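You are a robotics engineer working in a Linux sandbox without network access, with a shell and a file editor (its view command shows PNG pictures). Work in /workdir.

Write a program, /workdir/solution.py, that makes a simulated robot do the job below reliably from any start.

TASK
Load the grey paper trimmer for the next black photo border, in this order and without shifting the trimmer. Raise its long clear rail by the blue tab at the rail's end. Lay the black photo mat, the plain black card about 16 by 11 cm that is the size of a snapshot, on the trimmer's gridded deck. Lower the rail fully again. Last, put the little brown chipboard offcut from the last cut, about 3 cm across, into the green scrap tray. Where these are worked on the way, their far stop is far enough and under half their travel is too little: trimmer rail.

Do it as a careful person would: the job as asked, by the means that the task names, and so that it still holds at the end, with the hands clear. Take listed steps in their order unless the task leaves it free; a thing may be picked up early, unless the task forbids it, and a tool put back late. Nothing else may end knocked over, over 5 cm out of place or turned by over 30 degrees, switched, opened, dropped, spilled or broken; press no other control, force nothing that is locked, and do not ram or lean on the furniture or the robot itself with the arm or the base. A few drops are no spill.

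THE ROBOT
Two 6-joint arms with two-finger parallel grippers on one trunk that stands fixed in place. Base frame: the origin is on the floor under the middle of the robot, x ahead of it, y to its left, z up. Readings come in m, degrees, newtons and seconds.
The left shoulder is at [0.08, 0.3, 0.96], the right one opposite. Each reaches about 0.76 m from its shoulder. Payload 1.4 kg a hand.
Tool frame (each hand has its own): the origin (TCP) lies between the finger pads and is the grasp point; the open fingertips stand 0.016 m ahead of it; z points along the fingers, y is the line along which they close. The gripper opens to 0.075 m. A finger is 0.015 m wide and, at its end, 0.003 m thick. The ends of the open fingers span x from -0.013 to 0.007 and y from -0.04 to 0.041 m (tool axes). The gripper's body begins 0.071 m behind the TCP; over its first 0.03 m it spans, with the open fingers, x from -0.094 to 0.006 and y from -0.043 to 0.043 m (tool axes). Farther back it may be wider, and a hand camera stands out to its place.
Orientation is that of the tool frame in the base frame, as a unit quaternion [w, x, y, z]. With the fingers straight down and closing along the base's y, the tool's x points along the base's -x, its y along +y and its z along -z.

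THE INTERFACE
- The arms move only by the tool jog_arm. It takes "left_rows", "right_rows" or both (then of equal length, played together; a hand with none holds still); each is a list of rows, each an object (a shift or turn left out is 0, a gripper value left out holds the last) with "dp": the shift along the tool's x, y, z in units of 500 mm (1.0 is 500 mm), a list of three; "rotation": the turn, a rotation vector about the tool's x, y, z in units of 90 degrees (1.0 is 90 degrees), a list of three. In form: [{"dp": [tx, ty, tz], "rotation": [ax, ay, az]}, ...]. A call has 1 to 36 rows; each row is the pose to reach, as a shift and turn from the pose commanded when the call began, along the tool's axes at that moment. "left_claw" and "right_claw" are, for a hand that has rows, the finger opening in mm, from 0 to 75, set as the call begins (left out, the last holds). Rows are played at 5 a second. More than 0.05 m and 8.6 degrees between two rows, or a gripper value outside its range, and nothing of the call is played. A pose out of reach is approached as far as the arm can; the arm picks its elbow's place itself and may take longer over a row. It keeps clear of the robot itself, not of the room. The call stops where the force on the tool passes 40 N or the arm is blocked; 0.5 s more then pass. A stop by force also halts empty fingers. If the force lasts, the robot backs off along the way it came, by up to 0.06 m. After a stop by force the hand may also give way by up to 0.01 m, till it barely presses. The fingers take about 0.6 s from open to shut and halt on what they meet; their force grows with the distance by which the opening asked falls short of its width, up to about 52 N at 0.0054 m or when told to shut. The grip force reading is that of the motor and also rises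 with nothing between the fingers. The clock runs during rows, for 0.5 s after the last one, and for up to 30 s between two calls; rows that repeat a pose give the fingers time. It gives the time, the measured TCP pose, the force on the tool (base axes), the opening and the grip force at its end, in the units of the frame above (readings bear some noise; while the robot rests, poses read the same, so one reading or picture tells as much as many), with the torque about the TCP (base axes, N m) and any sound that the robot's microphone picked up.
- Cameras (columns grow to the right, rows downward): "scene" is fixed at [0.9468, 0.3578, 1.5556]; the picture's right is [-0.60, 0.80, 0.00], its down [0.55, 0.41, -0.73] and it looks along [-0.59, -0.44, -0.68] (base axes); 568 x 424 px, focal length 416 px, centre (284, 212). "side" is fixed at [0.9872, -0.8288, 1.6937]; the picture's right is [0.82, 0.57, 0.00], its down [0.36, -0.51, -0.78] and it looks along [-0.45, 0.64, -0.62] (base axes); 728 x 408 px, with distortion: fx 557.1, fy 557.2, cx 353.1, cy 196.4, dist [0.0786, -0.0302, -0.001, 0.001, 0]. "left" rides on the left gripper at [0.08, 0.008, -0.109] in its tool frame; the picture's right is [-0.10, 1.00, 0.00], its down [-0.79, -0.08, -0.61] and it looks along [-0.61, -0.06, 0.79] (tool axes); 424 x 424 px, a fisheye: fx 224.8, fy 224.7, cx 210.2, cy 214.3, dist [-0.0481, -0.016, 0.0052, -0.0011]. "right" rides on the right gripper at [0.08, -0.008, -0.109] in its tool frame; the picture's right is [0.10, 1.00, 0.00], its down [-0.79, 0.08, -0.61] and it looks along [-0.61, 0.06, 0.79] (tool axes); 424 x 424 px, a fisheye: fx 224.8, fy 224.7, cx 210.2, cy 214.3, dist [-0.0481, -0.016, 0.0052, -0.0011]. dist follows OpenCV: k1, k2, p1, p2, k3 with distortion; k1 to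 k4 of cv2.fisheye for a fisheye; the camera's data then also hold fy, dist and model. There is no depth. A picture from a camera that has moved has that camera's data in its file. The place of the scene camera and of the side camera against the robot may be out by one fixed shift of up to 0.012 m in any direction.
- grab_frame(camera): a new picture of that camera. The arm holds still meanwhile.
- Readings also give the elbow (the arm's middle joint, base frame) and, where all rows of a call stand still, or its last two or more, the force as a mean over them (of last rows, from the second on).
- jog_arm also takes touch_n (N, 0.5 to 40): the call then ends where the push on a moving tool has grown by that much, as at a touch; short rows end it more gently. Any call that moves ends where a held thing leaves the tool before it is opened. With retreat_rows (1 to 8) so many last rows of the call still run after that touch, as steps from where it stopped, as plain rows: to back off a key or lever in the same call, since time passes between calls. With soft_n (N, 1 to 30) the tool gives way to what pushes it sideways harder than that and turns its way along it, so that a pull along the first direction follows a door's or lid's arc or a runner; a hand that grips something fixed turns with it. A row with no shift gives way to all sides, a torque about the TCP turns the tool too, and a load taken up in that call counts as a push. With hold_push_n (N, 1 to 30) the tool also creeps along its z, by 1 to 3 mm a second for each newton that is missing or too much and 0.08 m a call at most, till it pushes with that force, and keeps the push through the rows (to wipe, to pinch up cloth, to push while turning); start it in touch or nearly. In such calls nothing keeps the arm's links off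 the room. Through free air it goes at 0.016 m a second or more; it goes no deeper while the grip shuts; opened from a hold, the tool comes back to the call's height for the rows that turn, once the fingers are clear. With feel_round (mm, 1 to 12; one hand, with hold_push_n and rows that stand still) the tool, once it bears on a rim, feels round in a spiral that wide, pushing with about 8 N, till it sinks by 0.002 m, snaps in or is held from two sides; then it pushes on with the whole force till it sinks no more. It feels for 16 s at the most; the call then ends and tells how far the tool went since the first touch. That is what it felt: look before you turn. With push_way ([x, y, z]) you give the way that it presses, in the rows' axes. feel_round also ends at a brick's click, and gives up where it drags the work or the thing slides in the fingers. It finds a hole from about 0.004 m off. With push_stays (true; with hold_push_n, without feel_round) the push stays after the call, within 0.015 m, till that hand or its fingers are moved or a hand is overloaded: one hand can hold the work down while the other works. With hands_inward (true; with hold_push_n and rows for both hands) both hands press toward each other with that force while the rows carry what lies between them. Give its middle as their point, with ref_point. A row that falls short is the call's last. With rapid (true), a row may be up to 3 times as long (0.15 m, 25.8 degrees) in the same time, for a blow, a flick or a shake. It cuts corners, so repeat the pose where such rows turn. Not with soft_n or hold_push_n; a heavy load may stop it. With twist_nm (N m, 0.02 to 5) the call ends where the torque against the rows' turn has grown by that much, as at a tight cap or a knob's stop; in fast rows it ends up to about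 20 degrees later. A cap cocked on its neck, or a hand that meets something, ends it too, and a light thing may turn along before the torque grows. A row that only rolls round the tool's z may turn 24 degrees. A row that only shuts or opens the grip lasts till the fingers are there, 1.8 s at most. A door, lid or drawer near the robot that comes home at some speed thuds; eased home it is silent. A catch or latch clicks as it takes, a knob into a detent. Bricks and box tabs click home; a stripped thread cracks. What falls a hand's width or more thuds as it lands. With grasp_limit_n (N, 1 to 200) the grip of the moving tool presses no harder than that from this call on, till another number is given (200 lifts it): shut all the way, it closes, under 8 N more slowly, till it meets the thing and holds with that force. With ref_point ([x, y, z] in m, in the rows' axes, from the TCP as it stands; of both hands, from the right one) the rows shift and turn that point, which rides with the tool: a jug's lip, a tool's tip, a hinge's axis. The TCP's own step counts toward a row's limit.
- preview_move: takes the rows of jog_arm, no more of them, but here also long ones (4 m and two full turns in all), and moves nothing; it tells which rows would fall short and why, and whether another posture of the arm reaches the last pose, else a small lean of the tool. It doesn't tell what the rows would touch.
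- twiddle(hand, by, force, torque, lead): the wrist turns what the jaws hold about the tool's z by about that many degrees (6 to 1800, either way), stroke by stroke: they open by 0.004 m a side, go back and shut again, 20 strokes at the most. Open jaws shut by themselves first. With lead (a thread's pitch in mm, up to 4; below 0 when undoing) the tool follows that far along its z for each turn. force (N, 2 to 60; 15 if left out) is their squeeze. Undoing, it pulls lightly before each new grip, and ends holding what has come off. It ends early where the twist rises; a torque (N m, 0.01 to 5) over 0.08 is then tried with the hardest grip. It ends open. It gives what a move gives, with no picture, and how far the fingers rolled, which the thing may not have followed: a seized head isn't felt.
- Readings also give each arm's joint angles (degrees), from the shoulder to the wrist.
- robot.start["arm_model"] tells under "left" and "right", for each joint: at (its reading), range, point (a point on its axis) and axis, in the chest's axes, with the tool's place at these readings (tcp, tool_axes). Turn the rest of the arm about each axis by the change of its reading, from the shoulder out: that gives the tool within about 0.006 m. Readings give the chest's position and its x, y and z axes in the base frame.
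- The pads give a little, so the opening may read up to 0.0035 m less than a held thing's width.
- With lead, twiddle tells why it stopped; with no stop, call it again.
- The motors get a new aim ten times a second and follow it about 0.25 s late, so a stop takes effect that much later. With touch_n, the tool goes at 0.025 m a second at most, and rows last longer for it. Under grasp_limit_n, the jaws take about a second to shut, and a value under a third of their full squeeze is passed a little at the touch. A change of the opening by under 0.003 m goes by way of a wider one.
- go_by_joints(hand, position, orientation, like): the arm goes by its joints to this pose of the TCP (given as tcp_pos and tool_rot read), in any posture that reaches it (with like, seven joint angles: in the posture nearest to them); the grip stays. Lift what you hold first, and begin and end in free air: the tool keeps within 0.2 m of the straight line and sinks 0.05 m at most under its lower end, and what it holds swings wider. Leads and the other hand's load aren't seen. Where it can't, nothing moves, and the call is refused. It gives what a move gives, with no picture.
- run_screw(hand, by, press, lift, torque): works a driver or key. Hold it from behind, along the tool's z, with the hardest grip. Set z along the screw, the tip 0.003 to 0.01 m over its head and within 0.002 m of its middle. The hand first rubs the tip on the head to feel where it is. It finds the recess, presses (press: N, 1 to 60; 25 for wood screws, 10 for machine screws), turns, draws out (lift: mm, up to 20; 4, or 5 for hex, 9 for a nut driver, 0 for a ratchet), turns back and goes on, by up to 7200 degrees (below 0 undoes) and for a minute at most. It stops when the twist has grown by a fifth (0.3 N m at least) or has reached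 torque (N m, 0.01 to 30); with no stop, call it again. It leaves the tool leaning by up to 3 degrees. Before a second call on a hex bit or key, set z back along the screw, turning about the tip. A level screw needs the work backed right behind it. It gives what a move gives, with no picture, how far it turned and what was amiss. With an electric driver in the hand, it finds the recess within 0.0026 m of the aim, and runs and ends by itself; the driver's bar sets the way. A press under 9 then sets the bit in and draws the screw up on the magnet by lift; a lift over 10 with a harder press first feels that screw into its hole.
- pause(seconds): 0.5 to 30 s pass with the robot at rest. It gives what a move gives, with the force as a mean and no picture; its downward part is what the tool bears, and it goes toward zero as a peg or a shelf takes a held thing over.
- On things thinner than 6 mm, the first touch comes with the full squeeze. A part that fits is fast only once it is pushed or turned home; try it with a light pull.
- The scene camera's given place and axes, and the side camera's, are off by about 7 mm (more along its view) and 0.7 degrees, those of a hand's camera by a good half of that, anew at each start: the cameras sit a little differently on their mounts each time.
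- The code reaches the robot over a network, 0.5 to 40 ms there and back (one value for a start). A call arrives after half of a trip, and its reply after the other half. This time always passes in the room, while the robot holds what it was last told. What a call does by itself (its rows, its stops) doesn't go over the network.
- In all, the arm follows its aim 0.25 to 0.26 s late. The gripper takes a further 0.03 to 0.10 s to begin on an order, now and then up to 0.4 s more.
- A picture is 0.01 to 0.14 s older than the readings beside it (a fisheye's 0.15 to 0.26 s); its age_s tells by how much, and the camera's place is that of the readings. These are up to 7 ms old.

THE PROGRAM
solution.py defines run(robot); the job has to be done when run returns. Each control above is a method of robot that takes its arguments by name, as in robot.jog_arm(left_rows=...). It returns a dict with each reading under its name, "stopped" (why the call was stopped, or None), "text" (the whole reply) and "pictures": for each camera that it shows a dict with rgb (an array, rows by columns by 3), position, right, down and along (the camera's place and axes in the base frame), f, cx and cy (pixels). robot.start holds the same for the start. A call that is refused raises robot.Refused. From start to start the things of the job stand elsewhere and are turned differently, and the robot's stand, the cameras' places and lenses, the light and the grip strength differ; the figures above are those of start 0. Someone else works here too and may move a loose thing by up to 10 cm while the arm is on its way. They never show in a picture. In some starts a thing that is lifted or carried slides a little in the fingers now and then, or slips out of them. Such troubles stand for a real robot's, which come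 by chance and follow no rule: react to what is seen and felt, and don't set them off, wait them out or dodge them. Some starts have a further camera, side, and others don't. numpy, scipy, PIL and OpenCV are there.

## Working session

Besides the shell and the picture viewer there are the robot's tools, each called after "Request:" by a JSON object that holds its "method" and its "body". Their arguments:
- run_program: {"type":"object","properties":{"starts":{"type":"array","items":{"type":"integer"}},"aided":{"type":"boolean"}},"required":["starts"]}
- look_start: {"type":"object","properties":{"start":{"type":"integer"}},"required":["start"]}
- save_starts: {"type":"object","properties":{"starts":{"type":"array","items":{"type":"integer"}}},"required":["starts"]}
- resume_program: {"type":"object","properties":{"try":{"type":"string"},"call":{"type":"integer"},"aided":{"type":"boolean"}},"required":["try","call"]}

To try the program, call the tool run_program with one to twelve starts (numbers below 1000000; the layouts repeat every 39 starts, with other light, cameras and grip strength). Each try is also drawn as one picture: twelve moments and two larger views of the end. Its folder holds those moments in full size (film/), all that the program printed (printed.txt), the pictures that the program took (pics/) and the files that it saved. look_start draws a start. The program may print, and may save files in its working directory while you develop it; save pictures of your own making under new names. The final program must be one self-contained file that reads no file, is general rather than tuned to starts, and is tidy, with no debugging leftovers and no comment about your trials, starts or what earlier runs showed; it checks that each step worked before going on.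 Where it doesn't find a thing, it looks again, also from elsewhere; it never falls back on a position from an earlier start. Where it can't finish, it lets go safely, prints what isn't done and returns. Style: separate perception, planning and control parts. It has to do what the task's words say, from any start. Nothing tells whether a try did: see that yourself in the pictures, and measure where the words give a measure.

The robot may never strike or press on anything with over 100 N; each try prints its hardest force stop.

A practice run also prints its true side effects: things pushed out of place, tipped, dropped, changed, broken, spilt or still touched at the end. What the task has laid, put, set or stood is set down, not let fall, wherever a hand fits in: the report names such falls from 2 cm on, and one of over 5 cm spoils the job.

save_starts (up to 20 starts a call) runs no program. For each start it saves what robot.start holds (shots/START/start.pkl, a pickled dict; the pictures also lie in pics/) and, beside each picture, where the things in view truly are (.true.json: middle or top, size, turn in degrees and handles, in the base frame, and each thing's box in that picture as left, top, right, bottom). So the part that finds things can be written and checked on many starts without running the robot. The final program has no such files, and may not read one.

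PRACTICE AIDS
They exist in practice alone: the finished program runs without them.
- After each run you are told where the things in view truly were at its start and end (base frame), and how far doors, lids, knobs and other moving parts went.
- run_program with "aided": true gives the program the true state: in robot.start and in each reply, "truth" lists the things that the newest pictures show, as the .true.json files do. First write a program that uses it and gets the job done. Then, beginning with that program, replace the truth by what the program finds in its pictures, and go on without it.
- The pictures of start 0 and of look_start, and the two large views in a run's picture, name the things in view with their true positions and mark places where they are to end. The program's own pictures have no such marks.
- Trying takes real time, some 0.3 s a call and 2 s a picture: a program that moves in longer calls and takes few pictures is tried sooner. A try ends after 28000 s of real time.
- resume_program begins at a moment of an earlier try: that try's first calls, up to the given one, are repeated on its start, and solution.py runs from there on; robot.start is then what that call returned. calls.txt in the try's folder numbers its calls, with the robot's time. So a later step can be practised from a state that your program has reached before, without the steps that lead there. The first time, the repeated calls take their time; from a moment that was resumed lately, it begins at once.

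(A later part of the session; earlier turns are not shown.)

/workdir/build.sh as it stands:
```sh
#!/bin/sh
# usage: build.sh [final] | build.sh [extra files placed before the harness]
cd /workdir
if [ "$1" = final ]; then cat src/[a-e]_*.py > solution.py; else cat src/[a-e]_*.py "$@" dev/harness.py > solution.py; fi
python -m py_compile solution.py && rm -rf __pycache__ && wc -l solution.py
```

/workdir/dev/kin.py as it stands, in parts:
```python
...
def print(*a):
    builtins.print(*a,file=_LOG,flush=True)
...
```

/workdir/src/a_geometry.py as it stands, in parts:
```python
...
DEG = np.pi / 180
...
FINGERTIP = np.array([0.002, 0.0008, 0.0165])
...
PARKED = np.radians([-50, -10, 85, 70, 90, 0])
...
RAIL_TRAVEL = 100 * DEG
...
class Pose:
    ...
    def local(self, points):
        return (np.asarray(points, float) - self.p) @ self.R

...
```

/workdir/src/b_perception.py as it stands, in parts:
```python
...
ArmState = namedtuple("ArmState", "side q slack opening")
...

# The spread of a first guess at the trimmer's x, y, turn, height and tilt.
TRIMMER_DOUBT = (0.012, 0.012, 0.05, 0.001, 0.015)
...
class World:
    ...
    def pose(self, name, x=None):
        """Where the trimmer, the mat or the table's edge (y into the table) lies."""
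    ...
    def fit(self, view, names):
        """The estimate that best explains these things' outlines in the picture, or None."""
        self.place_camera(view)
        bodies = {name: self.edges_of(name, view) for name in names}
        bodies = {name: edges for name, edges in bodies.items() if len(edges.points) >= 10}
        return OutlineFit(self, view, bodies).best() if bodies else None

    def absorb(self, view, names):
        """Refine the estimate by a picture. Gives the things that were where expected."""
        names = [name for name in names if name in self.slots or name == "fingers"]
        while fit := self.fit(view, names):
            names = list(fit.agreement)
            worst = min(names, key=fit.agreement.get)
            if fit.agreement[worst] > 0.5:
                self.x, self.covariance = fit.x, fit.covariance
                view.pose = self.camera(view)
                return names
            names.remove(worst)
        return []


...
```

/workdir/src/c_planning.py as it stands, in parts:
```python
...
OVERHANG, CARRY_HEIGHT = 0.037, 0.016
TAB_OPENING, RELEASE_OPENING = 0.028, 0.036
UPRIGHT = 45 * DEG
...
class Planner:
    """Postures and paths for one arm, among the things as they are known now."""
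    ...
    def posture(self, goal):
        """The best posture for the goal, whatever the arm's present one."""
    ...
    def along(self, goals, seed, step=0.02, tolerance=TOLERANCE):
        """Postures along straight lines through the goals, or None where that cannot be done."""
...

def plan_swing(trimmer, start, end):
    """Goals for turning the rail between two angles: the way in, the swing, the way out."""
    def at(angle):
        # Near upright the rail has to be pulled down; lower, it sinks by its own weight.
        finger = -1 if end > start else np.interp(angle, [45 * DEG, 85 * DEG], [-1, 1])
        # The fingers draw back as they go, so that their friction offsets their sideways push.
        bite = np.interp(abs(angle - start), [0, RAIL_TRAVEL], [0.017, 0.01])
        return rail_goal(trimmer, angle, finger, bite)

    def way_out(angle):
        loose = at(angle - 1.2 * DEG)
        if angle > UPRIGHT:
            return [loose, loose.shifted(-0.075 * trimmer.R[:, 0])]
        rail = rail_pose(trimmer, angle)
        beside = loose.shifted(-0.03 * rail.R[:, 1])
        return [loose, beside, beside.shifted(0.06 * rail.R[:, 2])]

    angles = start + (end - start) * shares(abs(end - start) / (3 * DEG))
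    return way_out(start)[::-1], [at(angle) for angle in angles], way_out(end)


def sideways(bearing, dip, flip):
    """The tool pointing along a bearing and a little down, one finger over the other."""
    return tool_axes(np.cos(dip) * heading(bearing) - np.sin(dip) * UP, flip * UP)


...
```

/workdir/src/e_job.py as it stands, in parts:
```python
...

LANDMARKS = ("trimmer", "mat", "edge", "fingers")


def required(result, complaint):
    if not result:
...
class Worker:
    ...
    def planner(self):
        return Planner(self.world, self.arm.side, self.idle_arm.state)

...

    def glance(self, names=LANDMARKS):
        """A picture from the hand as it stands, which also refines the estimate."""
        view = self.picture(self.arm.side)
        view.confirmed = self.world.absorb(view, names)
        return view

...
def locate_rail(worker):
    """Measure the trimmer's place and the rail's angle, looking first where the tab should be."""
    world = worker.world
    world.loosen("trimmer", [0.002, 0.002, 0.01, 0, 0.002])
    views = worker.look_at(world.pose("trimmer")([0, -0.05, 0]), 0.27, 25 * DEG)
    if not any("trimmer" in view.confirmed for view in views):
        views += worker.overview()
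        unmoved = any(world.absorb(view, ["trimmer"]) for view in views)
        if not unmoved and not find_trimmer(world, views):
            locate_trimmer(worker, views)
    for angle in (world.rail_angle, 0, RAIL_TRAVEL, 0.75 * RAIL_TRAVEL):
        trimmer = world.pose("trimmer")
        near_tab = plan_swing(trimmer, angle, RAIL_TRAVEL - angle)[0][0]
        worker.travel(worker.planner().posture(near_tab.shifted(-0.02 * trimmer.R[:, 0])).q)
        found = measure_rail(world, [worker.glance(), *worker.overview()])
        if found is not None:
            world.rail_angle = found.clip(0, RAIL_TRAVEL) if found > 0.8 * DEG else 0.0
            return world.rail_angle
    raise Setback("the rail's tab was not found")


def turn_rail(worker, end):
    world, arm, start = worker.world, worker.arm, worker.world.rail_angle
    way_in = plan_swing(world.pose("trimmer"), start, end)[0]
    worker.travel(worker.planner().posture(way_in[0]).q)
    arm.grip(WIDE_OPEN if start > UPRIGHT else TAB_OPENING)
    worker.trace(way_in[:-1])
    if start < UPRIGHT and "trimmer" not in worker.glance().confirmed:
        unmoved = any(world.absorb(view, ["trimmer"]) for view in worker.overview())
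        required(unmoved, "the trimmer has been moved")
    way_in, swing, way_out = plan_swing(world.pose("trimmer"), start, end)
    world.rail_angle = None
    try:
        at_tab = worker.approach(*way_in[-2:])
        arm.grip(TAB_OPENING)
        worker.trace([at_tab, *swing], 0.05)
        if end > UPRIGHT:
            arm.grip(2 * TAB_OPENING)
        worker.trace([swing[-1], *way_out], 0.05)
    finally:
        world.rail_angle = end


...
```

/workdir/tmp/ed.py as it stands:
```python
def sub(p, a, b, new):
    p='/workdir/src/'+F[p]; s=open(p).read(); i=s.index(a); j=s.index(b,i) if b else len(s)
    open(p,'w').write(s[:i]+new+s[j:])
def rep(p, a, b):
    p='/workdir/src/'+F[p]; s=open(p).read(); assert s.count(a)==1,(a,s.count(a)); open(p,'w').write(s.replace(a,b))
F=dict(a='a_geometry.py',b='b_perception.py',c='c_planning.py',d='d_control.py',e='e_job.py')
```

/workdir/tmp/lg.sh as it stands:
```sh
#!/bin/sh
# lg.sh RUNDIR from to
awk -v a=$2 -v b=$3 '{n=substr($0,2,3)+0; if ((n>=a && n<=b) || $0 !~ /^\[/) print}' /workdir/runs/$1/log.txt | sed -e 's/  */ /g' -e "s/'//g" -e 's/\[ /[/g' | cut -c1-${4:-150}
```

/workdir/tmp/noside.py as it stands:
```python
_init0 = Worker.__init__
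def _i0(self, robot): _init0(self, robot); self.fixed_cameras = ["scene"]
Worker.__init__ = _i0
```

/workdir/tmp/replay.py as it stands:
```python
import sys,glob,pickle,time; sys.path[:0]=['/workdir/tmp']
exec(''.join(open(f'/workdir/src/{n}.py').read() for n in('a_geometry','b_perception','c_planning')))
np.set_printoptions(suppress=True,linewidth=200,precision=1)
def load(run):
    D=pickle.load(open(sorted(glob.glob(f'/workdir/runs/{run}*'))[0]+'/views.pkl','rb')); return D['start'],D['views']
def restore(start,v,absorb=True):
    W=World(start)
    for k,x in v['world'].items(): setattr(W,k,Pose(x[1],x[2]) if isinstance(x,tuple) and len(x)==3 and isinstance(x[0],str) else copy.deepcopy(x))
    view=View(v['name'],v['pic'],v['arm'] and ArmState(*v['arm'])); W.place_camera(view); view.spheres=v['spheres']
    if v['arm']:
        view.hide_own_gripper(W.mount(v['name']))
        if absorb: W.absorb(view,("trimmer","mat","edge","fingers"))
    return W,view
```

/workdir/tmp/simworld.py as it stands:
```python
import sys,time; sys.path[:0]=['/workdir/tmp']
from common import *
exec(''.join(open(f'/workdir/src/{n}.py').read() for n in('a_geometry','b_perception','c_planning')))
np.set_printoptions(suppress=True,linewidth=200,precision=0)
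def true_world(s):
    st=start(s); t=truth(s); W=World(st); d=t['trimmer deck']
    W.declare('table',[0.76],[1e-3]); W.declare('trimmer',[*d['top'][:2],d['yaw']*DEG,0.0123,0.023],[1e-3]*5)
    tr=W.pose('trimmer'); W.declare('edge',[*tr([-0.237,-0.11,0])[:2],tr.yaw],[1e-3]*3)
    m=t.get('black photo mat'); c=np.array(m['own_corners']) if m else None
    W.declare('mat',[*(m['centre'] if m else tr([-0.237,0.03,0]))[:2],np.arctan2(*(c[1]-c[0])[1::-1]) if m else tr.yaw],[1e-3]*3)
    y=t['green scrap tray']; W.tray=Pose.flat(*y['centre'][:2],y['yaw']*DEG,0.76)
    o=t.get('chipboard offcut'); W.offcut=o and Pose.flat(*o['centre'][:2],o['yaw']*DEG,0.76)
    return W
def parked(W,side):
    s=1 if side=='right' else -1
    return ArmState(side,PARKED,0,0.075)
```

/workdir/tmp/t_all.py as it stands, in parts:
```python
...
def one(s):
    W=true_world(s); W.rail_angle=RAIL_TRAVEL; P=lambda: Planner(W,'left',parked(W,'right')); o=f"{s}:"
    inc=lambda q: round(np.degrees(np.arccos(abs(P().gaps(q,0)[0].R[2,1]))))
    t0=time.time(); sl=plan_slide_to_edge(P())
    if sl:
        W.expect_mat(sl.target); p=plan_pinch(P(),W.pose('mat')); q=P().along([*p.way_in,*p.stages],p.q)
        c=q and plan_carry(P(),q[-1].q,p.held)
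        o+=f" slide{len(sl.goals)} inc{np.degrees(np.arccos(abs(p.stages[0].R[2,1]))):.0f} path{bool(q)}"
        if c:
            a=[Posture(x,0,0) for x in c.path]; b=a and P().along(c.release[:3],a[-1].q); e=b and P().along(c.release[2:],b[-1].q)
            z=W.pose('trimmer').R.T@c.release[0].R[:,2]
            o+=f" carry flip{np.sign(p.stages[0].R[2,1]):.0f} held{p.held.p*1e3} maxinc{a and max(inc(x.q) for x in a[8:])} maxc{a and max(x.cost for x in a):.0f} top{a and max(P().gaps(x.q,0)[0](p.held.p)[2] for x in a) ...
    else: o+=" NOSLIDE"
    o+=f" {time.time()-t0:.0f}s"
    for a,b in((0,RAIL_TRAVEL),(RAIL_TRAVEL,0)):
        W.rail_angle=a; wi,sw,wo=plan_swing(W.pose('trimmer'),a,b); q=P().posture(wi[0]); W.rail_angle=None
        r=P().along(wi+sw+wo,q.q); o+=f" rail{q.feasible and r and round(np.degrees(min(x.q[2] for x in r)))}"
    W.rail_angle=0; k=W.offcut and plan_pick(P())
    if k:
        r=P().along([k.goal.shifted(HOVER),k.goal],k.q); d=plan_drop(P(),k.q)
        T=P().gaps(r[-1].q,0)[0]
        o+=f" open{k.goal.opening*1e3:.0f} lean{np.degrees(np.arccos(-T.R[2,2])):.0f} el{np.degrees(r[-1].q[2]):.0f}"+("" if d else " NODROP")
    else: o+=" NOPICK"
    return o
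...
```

```bash
cd /workdir/tmp; cat > e1.py <<'EOF'
from ed import *
rep('c','def plan_swing(trimmer, start, end):','def swing_goals(trimmer, start, end, first_bite=TAB_BITE):')
rep('c','[0, RAIL_TRAVEL], [0.017, 0.01])','[0, RAIL_TRAVEL], [first_bite, 0.01])')
rep('c','TAB_OPENING, RELEASE_OPENING = 0.028, 0.036','TAB_OPENING, TAB_BITE, RELEASE_OPENING = 0.028, 0.017, 0.036')
rep('c','''def sideways(''','''def plan_swing(planner, start, end):
    """The goals of a swing. Where the raised tab is at the very end of the arm's reach, the
    rail stops a little short on its way up, and is taken by less of the tab on its way down."""
    trimmer = planner.world.pose("trimmer")
    for ease in np.linspace(0, 1, 6):
        if end > start:
            way_in, swing, way_out = swing_goals(trimmer, start, end - 5 * DEG * ease)
        else:
            way_in, swing, way_out = swing_goals(trimmer, start, end, TAB_BITE * (1 - 0.7 * ease))
        if planner.posture(swing[-1] if end > start else way_in[-1]).cost < 10:
            break
    return way_in, swing, way_out


def sideways(''')
rep('e','near_tab = plan_swing(','near_tab = swing_goals(')
rep('e','way_in = plan_swing(world.pose("trimmer"), start, end)[0]','way_in = swing_goals(world.pose("trimmer"), start, end)[0]')
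rep('e','''    way_in, swing, way_out = plan_swing(world.pose("trimmer"), start, end)
    world.rail_angle = None
    try:
''','''    world.rail_angle = None
    try:
        way_in, swing, way_out = plan_swing(worker.planner(), start, end)
''')
EOF
python e1.py; sed -i "s/plan_swing(W.pose/swing_goals(W.pose/" t_all.py; cat > t1.py <<'EOF'
from replay import *
for run in ('047_start230','047_start234','047_start255','020_start15','032_start8'):
  start,V=load(run); v=[v for v in V if v['n']<74][-1]
  W,view=restore(start,v,False); W.rail_angle=None
  P=Planner(W,'left',ArmState('right',PARKED,0,0.075)); T=W.pose('trimmer'); print(run)
  for a,b in ((0,100),(100,0),(97.5,0)):
    wi,sw,wo=plan_swing(P,a*DEG,b*DEG); g=sw[-1] if b else wi[-1]; r=P.along(wi+sw+wo,P.posture(wi[0]).q)
    print(' ',a,b,T.local(g.point)*1e3,(FINGERTIP-g.spot)[2].round(4),r and round(max(x.cost for x in r),1),r and len(r))
EOF
python t1.py; cd ..; ./build.sh tmp/noside.py
```

```text
047_start230
  0 100 [ 47.3 226.  366.2] 0.0101 9.6 46
  100 0 [ 47.3 236.7 364.6] 0.0099 9.1 46
  97.5 0 [ 47.3 221.  366.8] 0.0169 7.8 45
047_start234
  0 100 [ 47.3 238.6 364.3] 0.01 3.4 47
  100 0 [ 47.3 236.7 364.6] 0.0169 2.6 46
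  97.5 0 [ 47.3 221.  366.8] 0.0169 1.9 45
047_start255
  0 100 [ 47.3 238.6 364.3] 0.01 0.0 46
  100 0 [ 47.3 236.7 364.6] 0.0169 0.0 45
  97.5 0 [ 47.3 221.  366.8] 0.0169 0.0 44
020_start15
  0 100 [ 47.3 238.6 364.3] 0.01 0.0 46
  100 0 [ 47.3 236.7 364.6] 0.0169 0.0 45
  97.5 0 [ 47.3 221.  366.8] 0.0169 0.0 44
032_start8
  0 100 [ 47.3 232.3 365.3] 0.0101 9.6 47
  100 0 [ 47.3 236.7 364.6] 0.0122 8.0 46
  97.5 0 [ 47.3 221.  366.8] 0.0169 6.4 45
1943 solution.py
```

```bash
cd /workdir; tmp/lg.sh 047_start240 86 135 150 | grep -v "absorb left [me] \|absorb scene\|travel\|plan_carry\|on_deck" | head -50
```

```text
[86 225] pinch_mat>trace l tip [-183.5 -116.4 11.9] miss [-1.8 0.7 -0.4] F [1.5, -1.7, -2.3] w 7.5 0.0 
[87 226] pinch_mat>trace l tip [-181.4 -110.3 32.5] miss [0.4 -1. -1. ] F [2.2, -2.2, -1.6] w 0.0 0.1 
[88 228] SETBACK the fingers missed the mat
[90 232] _b>back_off l tip [-179.9 -141.5 61.3] miss [1.7 -1.6 1.5] F [2.2, -2.4, -1.4] w 0.0 0.1 
[91 233] _b>back_off l tip [-181.7 -142.3 91.1] miss [-1.5 -0.6 0.1] F [1.0, 0.9, -1.9] w 0.0 0.0 
[93 239] locate_mat>look_at>grip l tip [-216.3 -86.4 102.9] miss [-0.1 1. -0.4] F [3.6, 0.5, -0.1] w 74.9 0.1 
[94 239] TRUE trimmer rail {now: 96.9}
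[94 239] TRUE black photo mat {centre: [0.243, 0.227, 0.002], top_z: 0.006, yaw: 87, cz: [-756, -754, -755, -756]}
[94 239] TRUE trimmer deck {top: [0.469, 0.381, 0.771], yaw: 0.0}
[94 239] absorb left tmef -> tf [0.2 -0.2 0.1]
[94 239] find_mat => False 0.4s
[95 239] find_mat => False 0.5s
[97 243] absorb left tmef -> [0. 0. 0.]
[97 243] find_mat => False 0.3s
[98 243] find_mat => False 0.4s
[100 247] absorb left tmef -> tf [0.6 0.6 -0.3]
[100 247] find_mat => False 0.3s
[101 247] find_mat => False 0.5s
[103 250] absorb left tmef -> tf [-0.6 -1.1 -0.3]
[103 250] find_mat => False 0.3s
[104 250] find_mat => False 0.4s
[106 254] absorb left tmef -> f [0. -0. 0.]
[106 254] find_mat => False 0.3s
[107 254] find_mat => False 0.5s
[109 258] absorb left tmef -> tef [0.3 0.6 -2.4]
[109 258] find_mat => False 0.5s
[110 258] find_mat => False 0.6s
[112 264] absorb left tmef -> tf [-0.1 0.1 -0. ]
[112 264] find_mat => False 0.3s
[113 264] find_mat => False 0.4s
[115 268] absorb left tmef -> tef [-0. -0.1 -0.4]
[115 268] find_mat => False 0.5s
[116 268] find_mat => False 0.6s
[118 276] absorb left tmef -> tef [-0.6 0.3 -0.3]
[118 276] find_mat => False 0.4s
[119 276] find_mat => False 0.6s
[121 285] absorb left tmef -> tf [0. 0.1 -0. ]
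[121 285] find_mat => False 0.3s
[122 285] find_mat => False 0.4s
[124 298] absorb left tmef -> f [-0. -0. 0.]
[124 298] find_mat => False 0.6s
[125 298] find_mat => False 0.8s
[127 306] absorb left tmef -> [0. 0. 0.]
[127 306] find_mat => False 0.4s
[128 306] find_mat => False 0.6s
[130 314] absorb left tmef -> tf [0. 0. 0.]
[130 314] find_mat => False 0.4s
[131 314] find_mat => False 0.6s
[134 326] absorb left tmef -> f [0. 0. 0.]
[134 326] find_mat => False 0.3s
```

```bash
cd /workdir/tmp; cat > e1.py <<'EOF'
from ed import *
rep('b','''            worst = min(names, key=fit.agreement.get)
            if fit.agreement[worst] > 0.5:
''','''            surplus, worst = min((fit.agreement[name] - AGREED[name], name) for name in names)
            if surplus > 0:
''')
rep('b','''# The spread of a first''','''# How much of a thing's outline has to meet the picture's edges for it to count as seen.
AGREED = {"trimmer": 0.5, "mat": 0.5, "edge": 0.5, "fingers": 0.7}

# The spread of a first''')
rep('e','''LANDMARKS = ("trimmer", "mat", "edge", "fingers")


''','')
rep('e','def glance(self, names=LANDMARKS):','def glance(self):')
rep('e','view.confirmed = self.world.absorb(view, names)','view.confirmed = self.world.absorb(view, ["trimmer", "mat", "edge", "fingers"])')
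EOF
python e1.py; cd ..; grep -n "glance([^)]" src/*.py;  ./build.sh tmp/noside.py
```

```text
src/e_job.py:93:    def glance(self):
1943 solution.py
```

Request:
{"method": "run_program", "body": {"starts": [240,249,230,281,314,339], "aided": true}}

```text
start 240: the program ran to its end; ended at 399 s after 166 calls; force stops 0; side effects: none; picture: runs/048_start240/film.png
truly, at the start (base frame, m): trimmer rail middle [0.522, 0.37, 0.774], turned to -0.0 degrees (shut 0.0, open 100.0); black photo mat middle [0.23, 0.41, 0.762], its own corners [[0.148, 0.358, 0.76], [0.308, 0.352, 0.76], [0.312, 0.462, 0.76], [0.152, 0.468, 0.76]], 100% lying open; trimmer deck top [0.467, 0.38, 0.771], turned 0.0 degrees; chipboard offcut middle [0.146, 0.483, 0.761], turned 60.0 degrees; green scrap tray middle [0.202, 0.605, 0.775], turned -68.0 degrees; swing-out ruler middle [0.357, 0.395, 0.768], turned to 0.0 degrees (shut 0.0, open 90.0); paper trimmer middle [0.462, 0.384, 0.77], turned 0.0 degrees; width stop middle [0.48, 0.545, 0.779], slid to 0.0 (shut 0.0, open 0.09); beach snapshot middle [0.02, 0.43, 0.762], its own corners [[-0.052, 0.374, 0.76], [0.099, 0.384, 0.76], [0.092, 0.486, 0.76], [-0.059, 0.476, 0.761]], 100% lying open; fern card middle [0.35, 0.718, 0.763], its own corners [[0.343, 0.655, 0.76], [0.409, 0.693, 0.763], [0.358, 0.781, 0.762], [0.292, 0.743, 0.76]], 100% lying open
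truly, at the end (base frame, m): trimmer rail middle [0.522, 0.37, 0.774], turned to 0.1 degrees (shut 0.0, open 100.0); black photo mat middle [0.464, 0.379, 0.772], its own corners [[0.393, 0.313, 0.77], [0.552, 0.337, 0.77], [0.536, 0.445, 0.773], [0.377, 0.422, 0.773]], 100% lying open; trimmer deck top [0.467, 0.38, 0.771], turned 0.0 degrees; chipboard offcut middle [0.199, 0.606, 0.765], turned 59.0 degrees; green scrap tray middle [0.202, 0.605, 0.775], turned -68.0 degrees; swing-out ruler middle [0.357, 0.395, 0.768], turned to 0.0 degrees (shut 0.0, open 90.0); width stop middle [0.48, 0.545, 0.779], slid to 0.0 (shut 0.0, open 0.09); hills snapshot middle [0.05, 0.605, 0.762], its own corners [[-0.028, 0.558, 0.76], [0.123, 0.55, 0.76], [0.128, 0.652, 0.76], [-0.023, 0.66, 0.76]], 100% lying open; fern card middle [0.35, 0.718, 0.763], its own corners [[0.343, 0.655, 0.76], [0.409, 0.693, 0.763], [0.358, 0.781, 0.762], [0.292, 0.743, 0.76]], 100% lying open; beach snapshot middle [0.02, 0.43, 0.762], its own corners [[-0.052, 0.374, 0.76], [0.099, 0.384, 0.76], [0.092, 0.486, 0.76], [-0.059, 0.476, 0.761]], 100% lying open; paper trimmer middle [0.462, 0.384, 0.77], turned 0.0 degrees
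truly, parts that move: trimmer rail turns from 0 (shut) to 100 (open) degrees: -0 at the start, -0 to 99.6 on the way, 0.1 at the end; swing-out ruler turns from 0 (shut) to 90 (open) degrees: 0 at the start, 0 to 0 on the way, 0 at the end; width stop slides from 0 (shut) to 90 (open) mm: 0 at the start, 0 to 0 on the way, 0 at the end; rubber roller turns from 0 (shut) to 360 (open) degrees: -0.1 at the start, -0.1 to -0.1 on the way, -0.1 at the end

start 249: the program ran to its end; ended at 368 s after 119 calls; force stops 0; side effects: none; picture: runs/048_start249/film.png
truly, at the start (base frame, m): trimmer rail middle [0.472, 0.42, 0.774], turned to -0.0 degrees (shut 0.0, open 100.0); black photo mat middle [0.18, 0.46, 0.762], its own corners [[0.098, 0.408, 0.76], [0.258, 0.402, 0.76], [0.262, 0.512, 0.76], [0.102, 0.518, 0.76]], 100% lying open; trimmer deck top [0.417, 0.43, 0.771], turned 0.0 degrees; chipboard offcut middle [0.034, 0.555, 0.761], turned -35.0 degrees; green scrap tray middle [0.182, 0.654, 0.775], turned 174.0 degrees; fern card middle [0.3, 0.768, 0.763], its own corners [[0.293, 0.705, 0.76], [0.359, 0.743, 0.763], [0.308, 0.831, 0.762], [0.242, 0.793, 0.76]], 100% lying open; hills snapshot middle [0.0, 0.655, 0.762], its own corners [[-0.078, 0.608, 0.76], [0.073, 0.6, 0.76], [0.078, 0.702, 0.76], [-0.073, 0.71, 0.76]], 100% lying open; swing-out ruler middle [0.307, 0.445, 0.768], turned to 0.0 degrees (shut 0.0, open 90.0); width stop middle [0.43, 0.595, 0.779], slid to 0.0 (shut 0.0, open 0.09); black feather die-cut middle [0.35, 0.822, 0.763], turned 20.0 degrees; beach snapshot middle [-0.03, 0.48, 0.762], its own corners [[-0.102, 0.424, 0.76], [0.049, 0.434, 0.76], [0.042, 0.536, 0.76], [-0.109, 0.526,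 0.761]], 100% lying open; narrow black mat middle [0.035, 0.86, 0.761], its own corners [[0.024, 0.755, 0.76], [0.053, 0.756, 0.76], [0.046, 0.965, 0.76], [0.017, 0.964, 0.76]], 100% lying open; black compass die-cut middle [0.367, 0.852, 0.763], turned -3.0 degrees; journal card middle [-0.035, 0.81, 0.761], its own corners [[-0.071, 0.757, 0.76], [0.005, 0.761, 0.76], [0.0, 0.863, 0.76], [-0.076, 0.859, 0.76]], 100% lying open; black wheel die-cut middle [0.354, 0.885, 0.763], turned 0.0 degrees; paper trimmer middle [0.412, 0.434, 0.77], turned 0.0 degrees
truly, at the end (base frame, m): trimmer rail middle [0.472, 0.42, 0.774], turned to 0.1 degrees (shut 0.0, open 100.0); black photo mat middle [0.418, 0.361, 0.77], its own corners [[0.493, 0.423, 0.771], [0.334, 0.409, 0.772], [0.344, 0.299, 0.768], [0.503, 0.314, 0.769]], 100% lying open; trimmer deck top [0.417, 0.43, 0.771], turned 0.0 degrees; chipboard offcut middle [0.18, 0.651, 0.765], turned -59.0 degrees; green scrap tray middle [0.182, 0.654, 0.775], turned 174.0 degrees; swing-out ruler middle [0.307, 0.445, 0.768], turned to 0.0 degrees (shut 0.0, open 90.0); width stop middle [0.43, 0.595, 0.779], slid to 0.0 (shut 0.0, open 0.09); paper trimmer middle [0.413, 0.434, 0.77], turned 0.0 degrees; fern card middle [0.3, 0.768, 0.763], its own corners [[0.293, 0.705, 0.76], [0.359, 0.743, 0.763], [0.308, 0.831, 0.762], [0.242, 0.793, 0.76]], 100% lying open
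truly, parts that move: trimmer rail turns from 0 (shut) to 100 (open) degrees: -0 at the start, -0 to 100 on the way, 0.1 at the end; swing-out ruler turns from 0 (shut) to 90 (open) degrees: 0 at the start, 0 to 0 on the way, 0 at the end; width stop slides from 0 (shut) to 90 (open) mm: 0 at the start, 0 to 0 on the way, 0 at the end; rubber roller turns from 0 (shut) to 360 (open) degrees: -0.1 at the start, -0.1 to -0.1 on the way, -0.1 at the end

start 230: the program ran to its end; ended at 452 s after 137 calls; force stops 0; side effects: none; picture: runs/048_start230/film.png
truly, at the start (base frame, m): trimmer rail middle [0.631, -0.037, 0.774], turned to -0.0 degrees (shut 0.0, open 100.0); black photo mat middle [0.453, 0.198, 0.762], its own corners [[0.358, 0.219, 0.76], [0.467, 0.102, 0.76], [0.547, 0.177, 0.76], [0.438, 0.294, 0.76]], 100% lying open; trimmer deck top [0.599, 0.009, 0.771], turned -45.0 degrees; chipboard offcut middle [0.577, 0.242, 0.761], turned -124.0 degrees; green scrap tray middle [0.598, 0.363, 0.775], turned -40.0 degrees; beach snapshot middle [0.318, 0.361, 0.762], its own corners [[0.227, 0.372, 0.76], [0.342, 0.272, 0.76], [0.409, 0.349, 0.76], [0.294, 0.449, 0.761]], 100% lying open; hills snapshot middle [0.463, 0.463, 0.762], its own corners [[0.375, 0.485, 0.76], [0.476, 0.373, 0.76], [0.552, 0.441, 0.76], [0.45, 0.554, 0.76]], 100% lying open; swing-out ruler middle [0.532, 0.098, 0.768], turned to 0.0 degrees (shut 0.0, open 90.0); rubber brayer middle [0.424, 0.601, 0.772], turned -42.0 degrees; journal card middle [0.548, 0.598, 0.761], its own corners [[0.486, 0.585, 0.76], [0.542, 0.534, 0.76], [0.61, 0.61, 0.76], [0.554, 0.661, 0.76]], 100% lying open; paper trimmer middle [0.598, 0.015, 0.77], turned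 -45.0 degrees; fern card middle [0.756, 0.331, 0.763], its own corners [[0.706, 0.291, 0.76], [0.779, 0.272, 0.763], [0.805, 0.37, 0.762], [0.732, 0.39, 0.76]], 100% lying open; rubber roller middle [0.474, 0.658, 0.776], turned to -0.1 degrees (shut 0.0, open 360.0); narrow black mat middle [0.633, 0.583, 0.761], its own corners [[0.551, 0.516, 0.76], [0.572, 0.497, 0.76], [0.715, 0.65, 0.76], [0.694, 0.67, 0.76]], 100% lying open; width stop middle [0.725, 0.117, 0.779], slid to 0.0 (shut 0.0, open 0.09)
truly, at the end (base frame, m): trimmer rail middle [0.789, 0.098, 0.971], turned to 97.2 degrees (shut 0.0, open 100.0); black photo mat middle [0.609, 0.006, 0.774], its own corners [[0.631, 0.101, 0.774], [0.513, -0.008, 0.77], [0.588, -0.089, 0.77], [0.705, 0.02, 0.774]], 100% lying open; trimmer deck top [0.607, 0.008, 0.771], turned -48.0 degrees; chipboard offcut middle [0.577, 0.242, 0.761], turned -124.0 degrees; green scrap tray middle [0.598, 0.363, 0.775], turned -40.0 degrees; rubber brayer middle [0.424, 0.601, 0.772], turned -42.0 degrees; beach snapshot middle [0.318, 0.361, 0.762], its own corners [[0.227, 0.372, 0.76], [0.342, 0.272, 0.76], [0.409, 0.349, 0.76], [0.294, 0.449, 0.761]], 100% lying open; hills snapshot middle [0.463, 0.463, 0.762], its own corners [[0.375, 0.485, 0.76], [0.476, 0.373, 0.76], [0.552, 0.441, 0.76], [0.45, 0.554, 0.76]], 100% lying open; rubber roller middle [0.474, 0.658, 0.776], turned to -0.1 degrees (shut 0.0, open 360.0)
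truly, parts that move: trimmer rail turns from 0 (shut) to 100 (open) degrees: -0 at the start, -0 to 100 on the way, 97.2 at the end; swing-out ruler turns from 0 (shut) to 90 (open) degrees: 0 at the start, 0 to 0 on the way, -0 at the end; rubber roller turns from 0 (shut) to 360 (open) degrees: -0.1 at the start, -0.1 to -0.1 on the way, -0.1 at the end; width stop slides from 0 (shut) to 90 (open) mm: 0 at the start, 0 to 0 on the way, 0 at the end
Could not lower the rail: it did not succeed.
Not done: lower the rail; put the offcut into the tray

start 281: the program ran to its end; ended at 357 s after 131 calls; force stops 0; side effects: none; picture: runs/048_start281/film.png
truly, at the start (base frame, m): trimmer rail middle [0.631, -0.037, 0.774], turned to -0.0 degrees (shut 0.0, open 100.0); black photo mat middle [0.453, 0.198, 0.762], its own corners [[0.358, 0.219, 0.76], [0.467, 0.102, 0.76], [0.547, 0.177, 0.76], [0.438, 0.294, 0.76]], 100% lying open; trimmer deck top [0.599, 0.009, 0.771], turned -45.0 degrees; chipboard offcut middle [0.616, 0.282, 0.761], turned -5.0 degrees; green scrap tray middle [0.556, 0.346, 0.775], turned 39.0 degrees; beach snapshot middle [0.318, 0.361, 0.762], its own corners [[0.227, 0.372, 0.76], [0.342, 0.272, 0.76], [0.409, 0.349, 0.76], [0.294, 0.449, 0.761]], 100% lying open; hills snapshot middle [0.463, 0.463, 0.762], its own corners [[0.375, 0.485, 0.76], [0.476, 0.373, 0.76], [0.552, 0.441, 0.76], [0.45, 0.554, 0.76]], 100% lying open; swing-out ruler middle [0.532, 0.098, 0.768], turned to 0.0 degrees (shut 0.0, open 90.0); rubber brayer middle [0.424, 0.601, 0.772], turned -42.0 degrees; journal card middle [0.548, 0.598, 0.761], its own corners [[0.486, 0.585, 0.76], [0.542, 0.534, 0.76], [0.61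, 0.61, 0.76], [0.554, 0.661, 0.76]], 100% lying open; paper trimmer middle [0.598, 0.015, 0.77], turned -45.0 degrees; fern card middle [0.756, 0.331, 0.763], its own corners [[0.706, 0.291, 0.76], [0.779, 0.272, 0.763], [0.805, 0.37, 0.762], [0.732, 0.39, 0.76]], 100% lying open; rubber roller middle [0.474, 0.658, 0.776], turned to -0.1 degrees (shut 0.0, open 360.0); narrow black mat middle [0.633, 0.583, 0.761], its own corners [[0.551, 0.516, 0.76], [0.572, 0.497, 0.76], [0.715, 0.65, 0.76], [0.694, 0.67, 0.76]], 100% lying open; width stop middle [0.725, 0.117, 0.779], slid to 0.0 (shut 0.0, open 0.09)
truly, at the end (base frame, m): trimmer rail middle [0.631, -0.037, 0.774], turned to 0.2 degrees (shut 0.0, open 100.0); black photo mat middle [0.603, 0.006, 0.772], its own corners [[0.621, 0.101, 0.774], [0.508, -0.012, 0.77], [0.585, -0.09, 0.77], [0.699, 0.023, 0.774]], 100% lying open; trimmer deck top [0.599, 0.009, 0.771], turned -45.0 degrees; chipboard offcut middle [0.558, 0.349, 0.765], turned 2.0 degrees; green scrap tray middle [0.556, 0.346, 0.775], turned 39.0 degrees; rubber brayer middle [0.424, 0.601, 0.772], turned -42.0 degrees; beach snapshot middle [0.318, 0.361, 0.762], its own corners [[0.227, 0.372, 0.76], [0.342, 0.272, 0.76], [0.409, 0.349, 0.76], [0.294, 0.449, 0.761]], 100% lying open; hills snapshot middle [0.463, 0.463, 0.762], its own corners [[0.375, 0.485, 0.76], [0.476, 0.373, 0.76], [0.552, 0.441, 0.76], [0.45, 0.554, 0.76]], 100% lying open; rubber roller middle [0.474, 0.658, 0.776], turned to -0.1 degrees (shut 0.0, open 360.0)
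truly, parts that move: trimmer rail turns from 0 (shut) to 100 (open) degrees: -0 at the start, -0 to 98.7 on the way, 0.2 at the end; swing-out ruler turns from 0 (shut) to 90 (open) degrees: 0 at the start, 0 to 0 on the way, 0 at the end; rubber roller turns from 0 (shut) to 360 (open) degrees: -0.1 at the start, -0.1 to -0.1 on the way, -0.1 at the end; width stop slides from 0 (shut) to 90 (open) mm: 0 at the start, 0 to 0 on the way, 0 at the end

start 314: the program ran to its end; ended at 340 s after 118 calls; force stops 0; side effects: none; picture: runs/048_start314/film.png
truly, at the start (base frame, m): trimmer rail middle [0.56, -0.108, 0.774], turned to -0.0 degrees (shut 0.0, open 100.0); black photo mat middle [0.382, 0.127, 0.762], its own corners [[0.287, 0.148, 0.76], [0.396, 0.031, 0.76], [0.477, 0.106, 0.76], [0.368, 0.223, 0.76]], 100% lying open; trimmer deck top [0.528, -0.061, 0.771], turned -45.0 degrees; chipboard offcut middle [0.464, 0.249, 0.761], turned 11.0 degrees; green scrap tray middle [0.552, 0.361, 0.775], turned -128.0 degrees; hills snapshot middle [0.392, 0.392, 0.762], its own corners [[0.304, 0.415, 0.76], [0.405, 0.302, 0.76], [0.481, 0.37, 0.76], [0.38, 0.483, 0.76]], 100% lying open; beach snapshot middle [0.247, 0.29, 0.762], its own corners [[0.157, 0.301, 0.76], [0.271, 0.202, 0.76], [0.338, 0.279, 0.76], [0.224, 0.378, 0.761]], 100% lying open; rubber brayer middle [0.353, 0.531, 0.772], turned -42.0 degrees; journal card middle [0.477, 0.527, 0.761], its own corners [[0.415, 0.515, 0.76], [0.471, 0.464, 0.76], [0.54, 0.539, 0.76], [0.483, 0.59, 0.76]], 100% lying open; narrow black mat middle [0.562, 0.513, 0.761], its own corners [[0.48, 0.446, 0.76], [0.501, 0.426, 0.76], [0.644, 0.579, 0.76], [0.623, 0.599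, 0.76]], 100% lying open; paper trimmer middle [0.528, -0.055, 0.77], turned -45.0 degrees; swing-out ruler middle [0.461, 0.027, 0.768], turned to 0.0 degrees (shut 0.0, open 90.0); rubber roller middle [0.403, 0.587, 0.776], turned to -0.1 degrees (shut 0.0, open 360.0); fern card middle [0.685, 0.26, 0.763], its own corners [[0.635, 0.221, 0.76], [0.708, 0.201, 0.763], [0.735, 0.3, 0.762], [0.662, 0.319, 0.76]], 100% lying open; width stop middle [0.654, 0.046, 0.779], slid to 0.0 (shut 0.0, open 0.09); black feather die-cut middle [0.758, 0.263, 0.763], turned -25.0 degrees
truly, at the end (base frame, m): trimmer rail middle [0.56, -0.108, 0.774], turned to 0.1 degrees (shut 0.0, open 100.0); black photo mat middle [0.526, -0.062, 0.772], its own corners [[0.536, 0.034, 0.773], [0.433, -0.088, 0.771], [0.517, -0.159, 0.77], [0.62, -0.037, 0.774]], 100% lying open; trimmer deck top [0.528, -0.061, 0.771], turned -45.0 degrees; chipboard offcut middle [0.55, 0.364, 0.765], turned 25.0 degrees; green scrap tray middle [0.552, 0.361, 0.775], turned -128.0 degrees; rubber brayer middle [0.353, 0.531, 0.772], turned -42.0 degrees; rubber roller middle [0.403, 0.587, 0.776], turned to -0.1 degrees (shut 0.0, open 360.0); hills snapshot middle [0.392, 0.392, 0.762], its own corners [[0.304, 0.415, 0.76], [0.405, 0.302, 0.76], [0.481, 0.37, 0.76], [0.38, 0.483, 0.76]], 100% lying open; journal card middle [0.477, 0.527, 0.761], its own corners [[0.415, 0.515, 0.76], [0.471, 0.464, 0.76], [0.54, 0.539, 0.76], [0.483, 0.59, 0.76]], 100% lying open; beach snapshot middle [0.247, 0.29, 0.762], its own corners [[0.157, 0.301, 0.76], [0.271, 0.202, 0.76], [0.338, 0.279, 0.76], [0.224, 0.378, 0.761]], 100% lying open
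truly, parts that move: trimmer rail turns from 0 (shut) to 100 (open) degrees: -0 at the start, -0 to 99.3 on the way, 0.1 at the end; swing-out ruler turns from 0 (shut) to 90 (open) degrees: 0 at the start, 0 to 0 on the way, 0 at the end; rubber roller turns from 0 (shut) to 360 (open) degrees: -0.1 at the start, -0.1 to -0.1 on the way, -0.1 at the end; width stop slides from 0 (shut) to 90 (open) mm: 0 at the start, 0 to 0 on the way, 0 at the end

start 339: the program ran to its end; ended at 348 s after 118 calls; force stops 0; side effects: none; picture: runs/048_start339/film.png
truly, at the start (base frame, m): trimmer rail middle [0.56, -0.108, 0.774], turned to -0.0 degrees (shut 0.0, open 100.0); black photo mat middle [0.382, 0.127, 0.762], its own corners [[0.287, 0.148, 0.76], [0.396, 0.031, 0.76], [0.477, 0.106, 0.76], [0.368, 0.223, 0.76]], 100% lying open; trimmer deck top [0.528, -0.061, 0.771], turned -45.0 degrees; chipboard offcut middle [0.31, 0.204, 0.761], turned -45.0 degrees; green scrap tray middle [0.504, 0.279, 0.775], turned -157.0 degrees; hills snapshot middle [0.392, 0.392, 0.762], its own corners [[0.304, 0.415, 0.76], [0.405, 0.302, 0.76], [0.481, 0.37, 0.76], [0.38, 0.483, 0.76]], 100% lying open; beach snapshot middle [0.247, 0.29, 0.762], its own corners [[0.157, 0.301, 0.76], [0.271, 0.202, 0.76], [0.338, 0.279, 0.76], [0.224, 0.378, 0.761]], 100% lying open; rubber brayer middle [0.353, 0.531, 0.772], turned -42.0 degrees; journal card middle [0.477, 0.527, 0.761], its own corners [[0.415, 0.515, 0.76], [0.471, 0.464, 0.76], [0.54, 0.539, 0.76], [0.483, 0.59, 0.76]], 100% lying open; narrow black mat middle [0.562, 0.513, 0.761], its own corners [[0.48, 0.446, 0.76], [0.501, 0.426, 0.76], [0.644, 0.579, 0.76], [0.623, 0.599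, 0.76]], 100% lying open; paper trimmer middle [0.528, -0.055, 0.77], turned -45.0 degrees; rubber roller middle [0.403, 0.587, 0.776], turned to -0.1 degrees (shut 0.0, open 360.0); swing-out ruler middle [0.461, 0.027, 0.768], turned to 0.0 degrees (shut 0.0, open 90.0); fern card middle [0.685, 0.26, 0.763], its own corners [[0.635, 0.221, 0.76], [0.708, 0.201, 0.763], [0.735, 0.3, 0.762], [0.662, 0.319, 0.76]], 100% lying open; width stop middle [0.654, 0.046, 0.779], slid to 0.0 (shut 0.0, open 0.09); black feather die-cut middle [0.758, 0.263, 0.763], turned -25.0 degrees
truly, at the end (base frame, m): trimmer rail middle [0.56, -0.108, 0.774], turned to 0.1 degrees (shut 0.0, open 100.0); black photo mat middle [0.529, -0.057, 0.772], its own corners [[0.54, 0.04, 0.774], [0.436, -0.081, 0.77], [0.519, -0.153, 0.77], [0.623, -0.032, 0.774]], 100% lying open; trimmer deck top [0.528, -0.061, 0.771], turned -45.0 degrees; chipboard offcut middle [0.499, 0.281, 0.765], turned -27.0 degrees; green scrap tray middle [0.504, 0.279, 0.775], turned -157.0 degrees; rubber brayer middle [0.353, 0.531, 0.772], turned -42.0 degrees; rubber roller middle [0.403, 0.587, 0.776], turned to -0.1 degrees (shut 0.0, open 360.0); hills snapshot middle [0.392, 0.392, 0.762], its own corners [[0.304, 0.415, 0.76], [0.405, 0.302, 0.76], [0.481, 0.37, 0.76], [0.38, 0.483, 0.76]], 100% lying open; journal card middle [0.477, 0.527, 0.761], its own corners [[0.415, 0.515, 0.76], [0.471, 0.464, 0.76], [0.54, 0.539, 0.76], [0.483, 0.59, 0.76]], 100% lying open; beach snapshot middle [0.247, 0.29, 0.762], its own corners [[0.157, 0.301, 0.76], [0.271, 0.202, 0.76], [0.338, 0.279, 0.76], [0.224, 0.378, 0.761]], 100% lying open
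truly, parts that move: trimmer rail turns from 0 (shut) to 100 (open) degrees: -0 at the start, -0 to 99.1 on the way, 0.1 at the end; rubber roller turns from 0 (shut) to 360 (open) degrees: -0.1 at the start, -0.1 to -0.1 on the way, -0.1 at the end; swing-out ruler turns from 0 (shut) to 90 (open) degrees: 0 at the start, 0 to 0 on the way, 0 at the end; width stop slides from 0 (shut) to 90 (open) mm: 0 at the start, 0 to 0 on the way, 0 at the end
```

```bash
cd /workdir; tmp/lg.sh 048_start230 26 40 140 | grep -v "absorb left [me] \|absorb scene\|look_at"; tmp/lg.sh 048_start230 70 108 140 | grep -v "absorb left [me] \|absorb scene\|look_at\|photo"; grep SETBACK runs/048*/log.txt
```

```text
[26 67] turn_rail>approach>trace l tip [67.1 -199.1 5.6] miss [-1.4 -0.6 -3.2] F [1.9, -4.3, -2.7] w 28.3 0.1 
[27 69] turn_rail>approach>trace l tip [69.3 -185.1 7.9] miss [-0.4 -0.7 -3.5] F [1.7, -4.8, -3.5] w 28.3 0.0 
[28 79] turn_rail>trace l tip [62.9 -35. 317. ] miss [3.9 -270.6 -67.3] F [-9.2, 3.6, -3.3] w 28.3 0.3 
[29 86] turn_rail>trace l tip [50.8 225.8 389. ] miss [1.2 -12.6 5.9] F [-8.2, 1.8, 0.2] w 28.3 0.1 
[30 88] turn_rail>trace l tip [48.7 237.4 386.9] miss [-0.9 -1.3 3.7] F [-4.9, 1.8, 0.4] w 28.3 0.0 
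[31 90] turn_rail>grip l tip [49.7 238.3 385. ] miss [0.1 -0.3 1.8] F [-0.5, 0.8, 0.3] w 56.1 0.2 
[32 95] turn_rail>trace l tip [-14. 225. 378.9] miss [2.4 0.1 -5.2] F [7.8, -0.1, 0.8] w 56.1 0.0 
[35 103] TRUE trimmer rail {now: 97.9}
[35 103] absorb left tmef -> tmef [-0.3 0.3 -0.3]
[36 108] locate_rail>travel l tip [-29.8 213.5 387.9] miss [1. -0.6 2. ] F [-3.8, -0.2, 0.3] w 75.0 0.1 
[37 108] absorb left tmef -> f [-0. 0. -0.]
[38 108] measure_rail => 1.641 0.1s
[40 114] absorb left tmef -> tmef [0.1 0.2 0.1]
[40 114] find_mat => True 0.8s
[40 114] plan_slide_on_deck => None 0.0s
[40 114] plan_pinch => None 0.0s
[40 114] plan_carry => (([1. 1.2 1.2 1.2 2.7 0.5])..24, G13, (G30, G30, G72, G72, G72), P[0. 0.] 90) 1.6s
[40 114] plan_pinch => ([1.1 1.2 1.1 1.5 2.6 0.7], (G24, G24, G24), (G24, G24, G24, G24), P[-417.3 -459.8] 44) 2.4s
[40 114] plan_slide_to_edge => (0.000, [0.2 0.8 1.4 1. 1.6 1. ], (G90, G90), P[-210.1 -91.3] 178) 2.9s
[71 206] TRUE trimmer rail {now: 98.0}
[71 206] absorb left tmef -> tmf [-0.1 -0.2 -0. ]
[71 206] find_mat => True 0.9s
[73 209] absorb left tmef -> tmf [-0.2 -0.1 -0.1]
[74 214] locate_rail>travel l tip [-30.7 175.1 386.9] miss [0.9 1.2 0.9] F [4.2, -0.8, 0.3] w 74.5 0.0 
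[75 214] absorb left tmef -> f [-0. -0. 0.]
[76 214] measure_rail => 1.648 0.2s
[77 216] turn_rail>travel l tip [-13.1 180.5 387. ] miss [0.2 0.5 -0.2] F [-7.2, 0.2, -2.3] w 74.5 0.1 
[78 217] turn_rail>trace l tip [-12.5 179.6 384.5] miss [-0.1 0.8 -2.8] F [1.2, 0.5, 2.0] w 74.5 0.1 
[79 221] turn_rail>approach>trace l tip [32.6 181.6 392.9] miss [-0.1 -0.3 2.9] F [-4.9, 1.7, 0.8] w 74.5 0.1 
[80 226] turn_rail>approach>trace l tip [63.8 183.7 393.1] miss [-1.2 0.2 3.5] F [-3.5, 0.1, 0.9] w 74.5 0.1 
[81 228] turn_rail>grip l tip [64.4 184.4 392.9] miss [-0.6 1. 3.1] F [-4.2, 0.4, -0.6] w 27.8 0.0 
[82 238] turn_rail>trace l tip [62.6 -66.2 285. ] miss [5.9 118.5 262. ] F [6.5, -2.5, 2.3] w 27.8 0.0 
[83 244] turn_rail>trace l tip [63. -185.1 19.4] miss [0.1 -1. 0.8] F [-1.7, 4.0, 2.3] w 27.8 0.0 
[84 248] turn_rail>trace l tip [61.8 -214.9 65.4] miss [-1. 0.1 -4.7] F [2.4, -2.1, -2.4] w 27.8 0.0 
[87 256] TRUE trimmer rail {now: 98.8}
[87 256] absorb left tmef -> tmef [0.2 0.2 -0. ]
[88 262] locate_rail>travel l tip [48.6 -213. 65.3] miss [-0.1 1.2 -2. ] F [0.7, 0.3, 1.4] w 74.7 0.0 
[89 262] absorb left tmef -> tmef [-0.7 -0. -0. ]
[90 262] measure_rail => 1.665 0.1s
[91 272] turn_rail>travel l tip [-9.9 183.6 383.6] miss [1.1 0.4 -4. ] F [-4.2, -0.2, -0.5] w 74.7 0.1 
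[92 274] turn_rail>trace l tip [-9.9 183.7 383.6] miss [1.1 0.5 -4. ] F [-4.8, 0.3, -0.3] w 74.7 0.1 
[93 277] turn_rail>approach>trace l tip [33.1 188. 390.7] miss [0.2 -0.3 0.3] F [-9.2, 1.8, -1.4] w 74.7 0.0 
[94 283] turn_rail>approach>trace l tip [64.4 190.9 392.7] miss [-0.5 0.3 0.4] F [-6.0, 1.7, 0.1] w 74.7 0.0 
[95 285] turn_rail>grip l tip [64.8 190.2 393.5] miss [-0.2 -0.2 1.2] F [-4.8, 0.3, 0.9] w 28.1 0.2 
[96 295] turn_rail>trace l tip [63.2 -43.9 302.3] miss [7.1 140.8 279.3] F [1.1, -1.3, -1.1] w 28.1 0.0 
[97 302] turn_rail>trace l tip [63.5 -183.8 18.8] miss [0.6 0.2 0.4] F [-1.1, 3.8, 2.5] w 28.1 0.1 
[98 306] turn_rail>trace l tip [61.5 -214.8 66.5] miss [-1.2 0.3 -3.5] F [3.0, -3.2, -2.9] w 28.1 0.0 
[101 313] TRUE trimmer rail {now: 100.0}
[101 313] TRUE trimmer deck {top: [0.601, 0.009, 0.771], yaw: -46.0}
[101 313] absorb left tmef -> tmef [0.2 -1.4 -0.1]
[102 319] locate_rail>travel l tip [49.5 -214.1 67.7] miss [0.8 0.1 0.5] F [0.5, -0.4, 1.8] w 74.3 0.1 
[103 319] absorb left tmef -> tmef [-0.5 -0.2 0. ]
[104 319] measure_rail => 1.686 0.1s
[105 329] turn_rail>travel l tip [-9.8 191.5 385. ] miss [1. 0.4 -2.8] F [-2.8, -0.4, 0.5] w 74.3 0.1 
[106 330] turn_rail>trace l tip [-9.8 191.5 385.1] miss [1. 0.4 -3. ] F [-2.9, -0.1, 1.5] w 74.3 0.1 
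[107 334] turn_rail>approach>trace l tip [32.6 196.2 394.8] miss [-0.6 -0.7 4.2] F [5.2, -0.4, 2.3] w 74.3 0.1 
[108 342] turn_rail>approach>trace l tip [64. 203. 391.3] miss [-2. 2.8 1.9] F [6.7, 0.3, 0.6] w 74.3 0.0 
runs/048_start240/log.txt:[101   273] SETBACK the offcut has been moved
runs/048_start240/log.txt:[115   299] SETBACK the offcut has been moved
runs/048_start240/log.txt:[134   338] SETBACK the fingers missed the offcut
```

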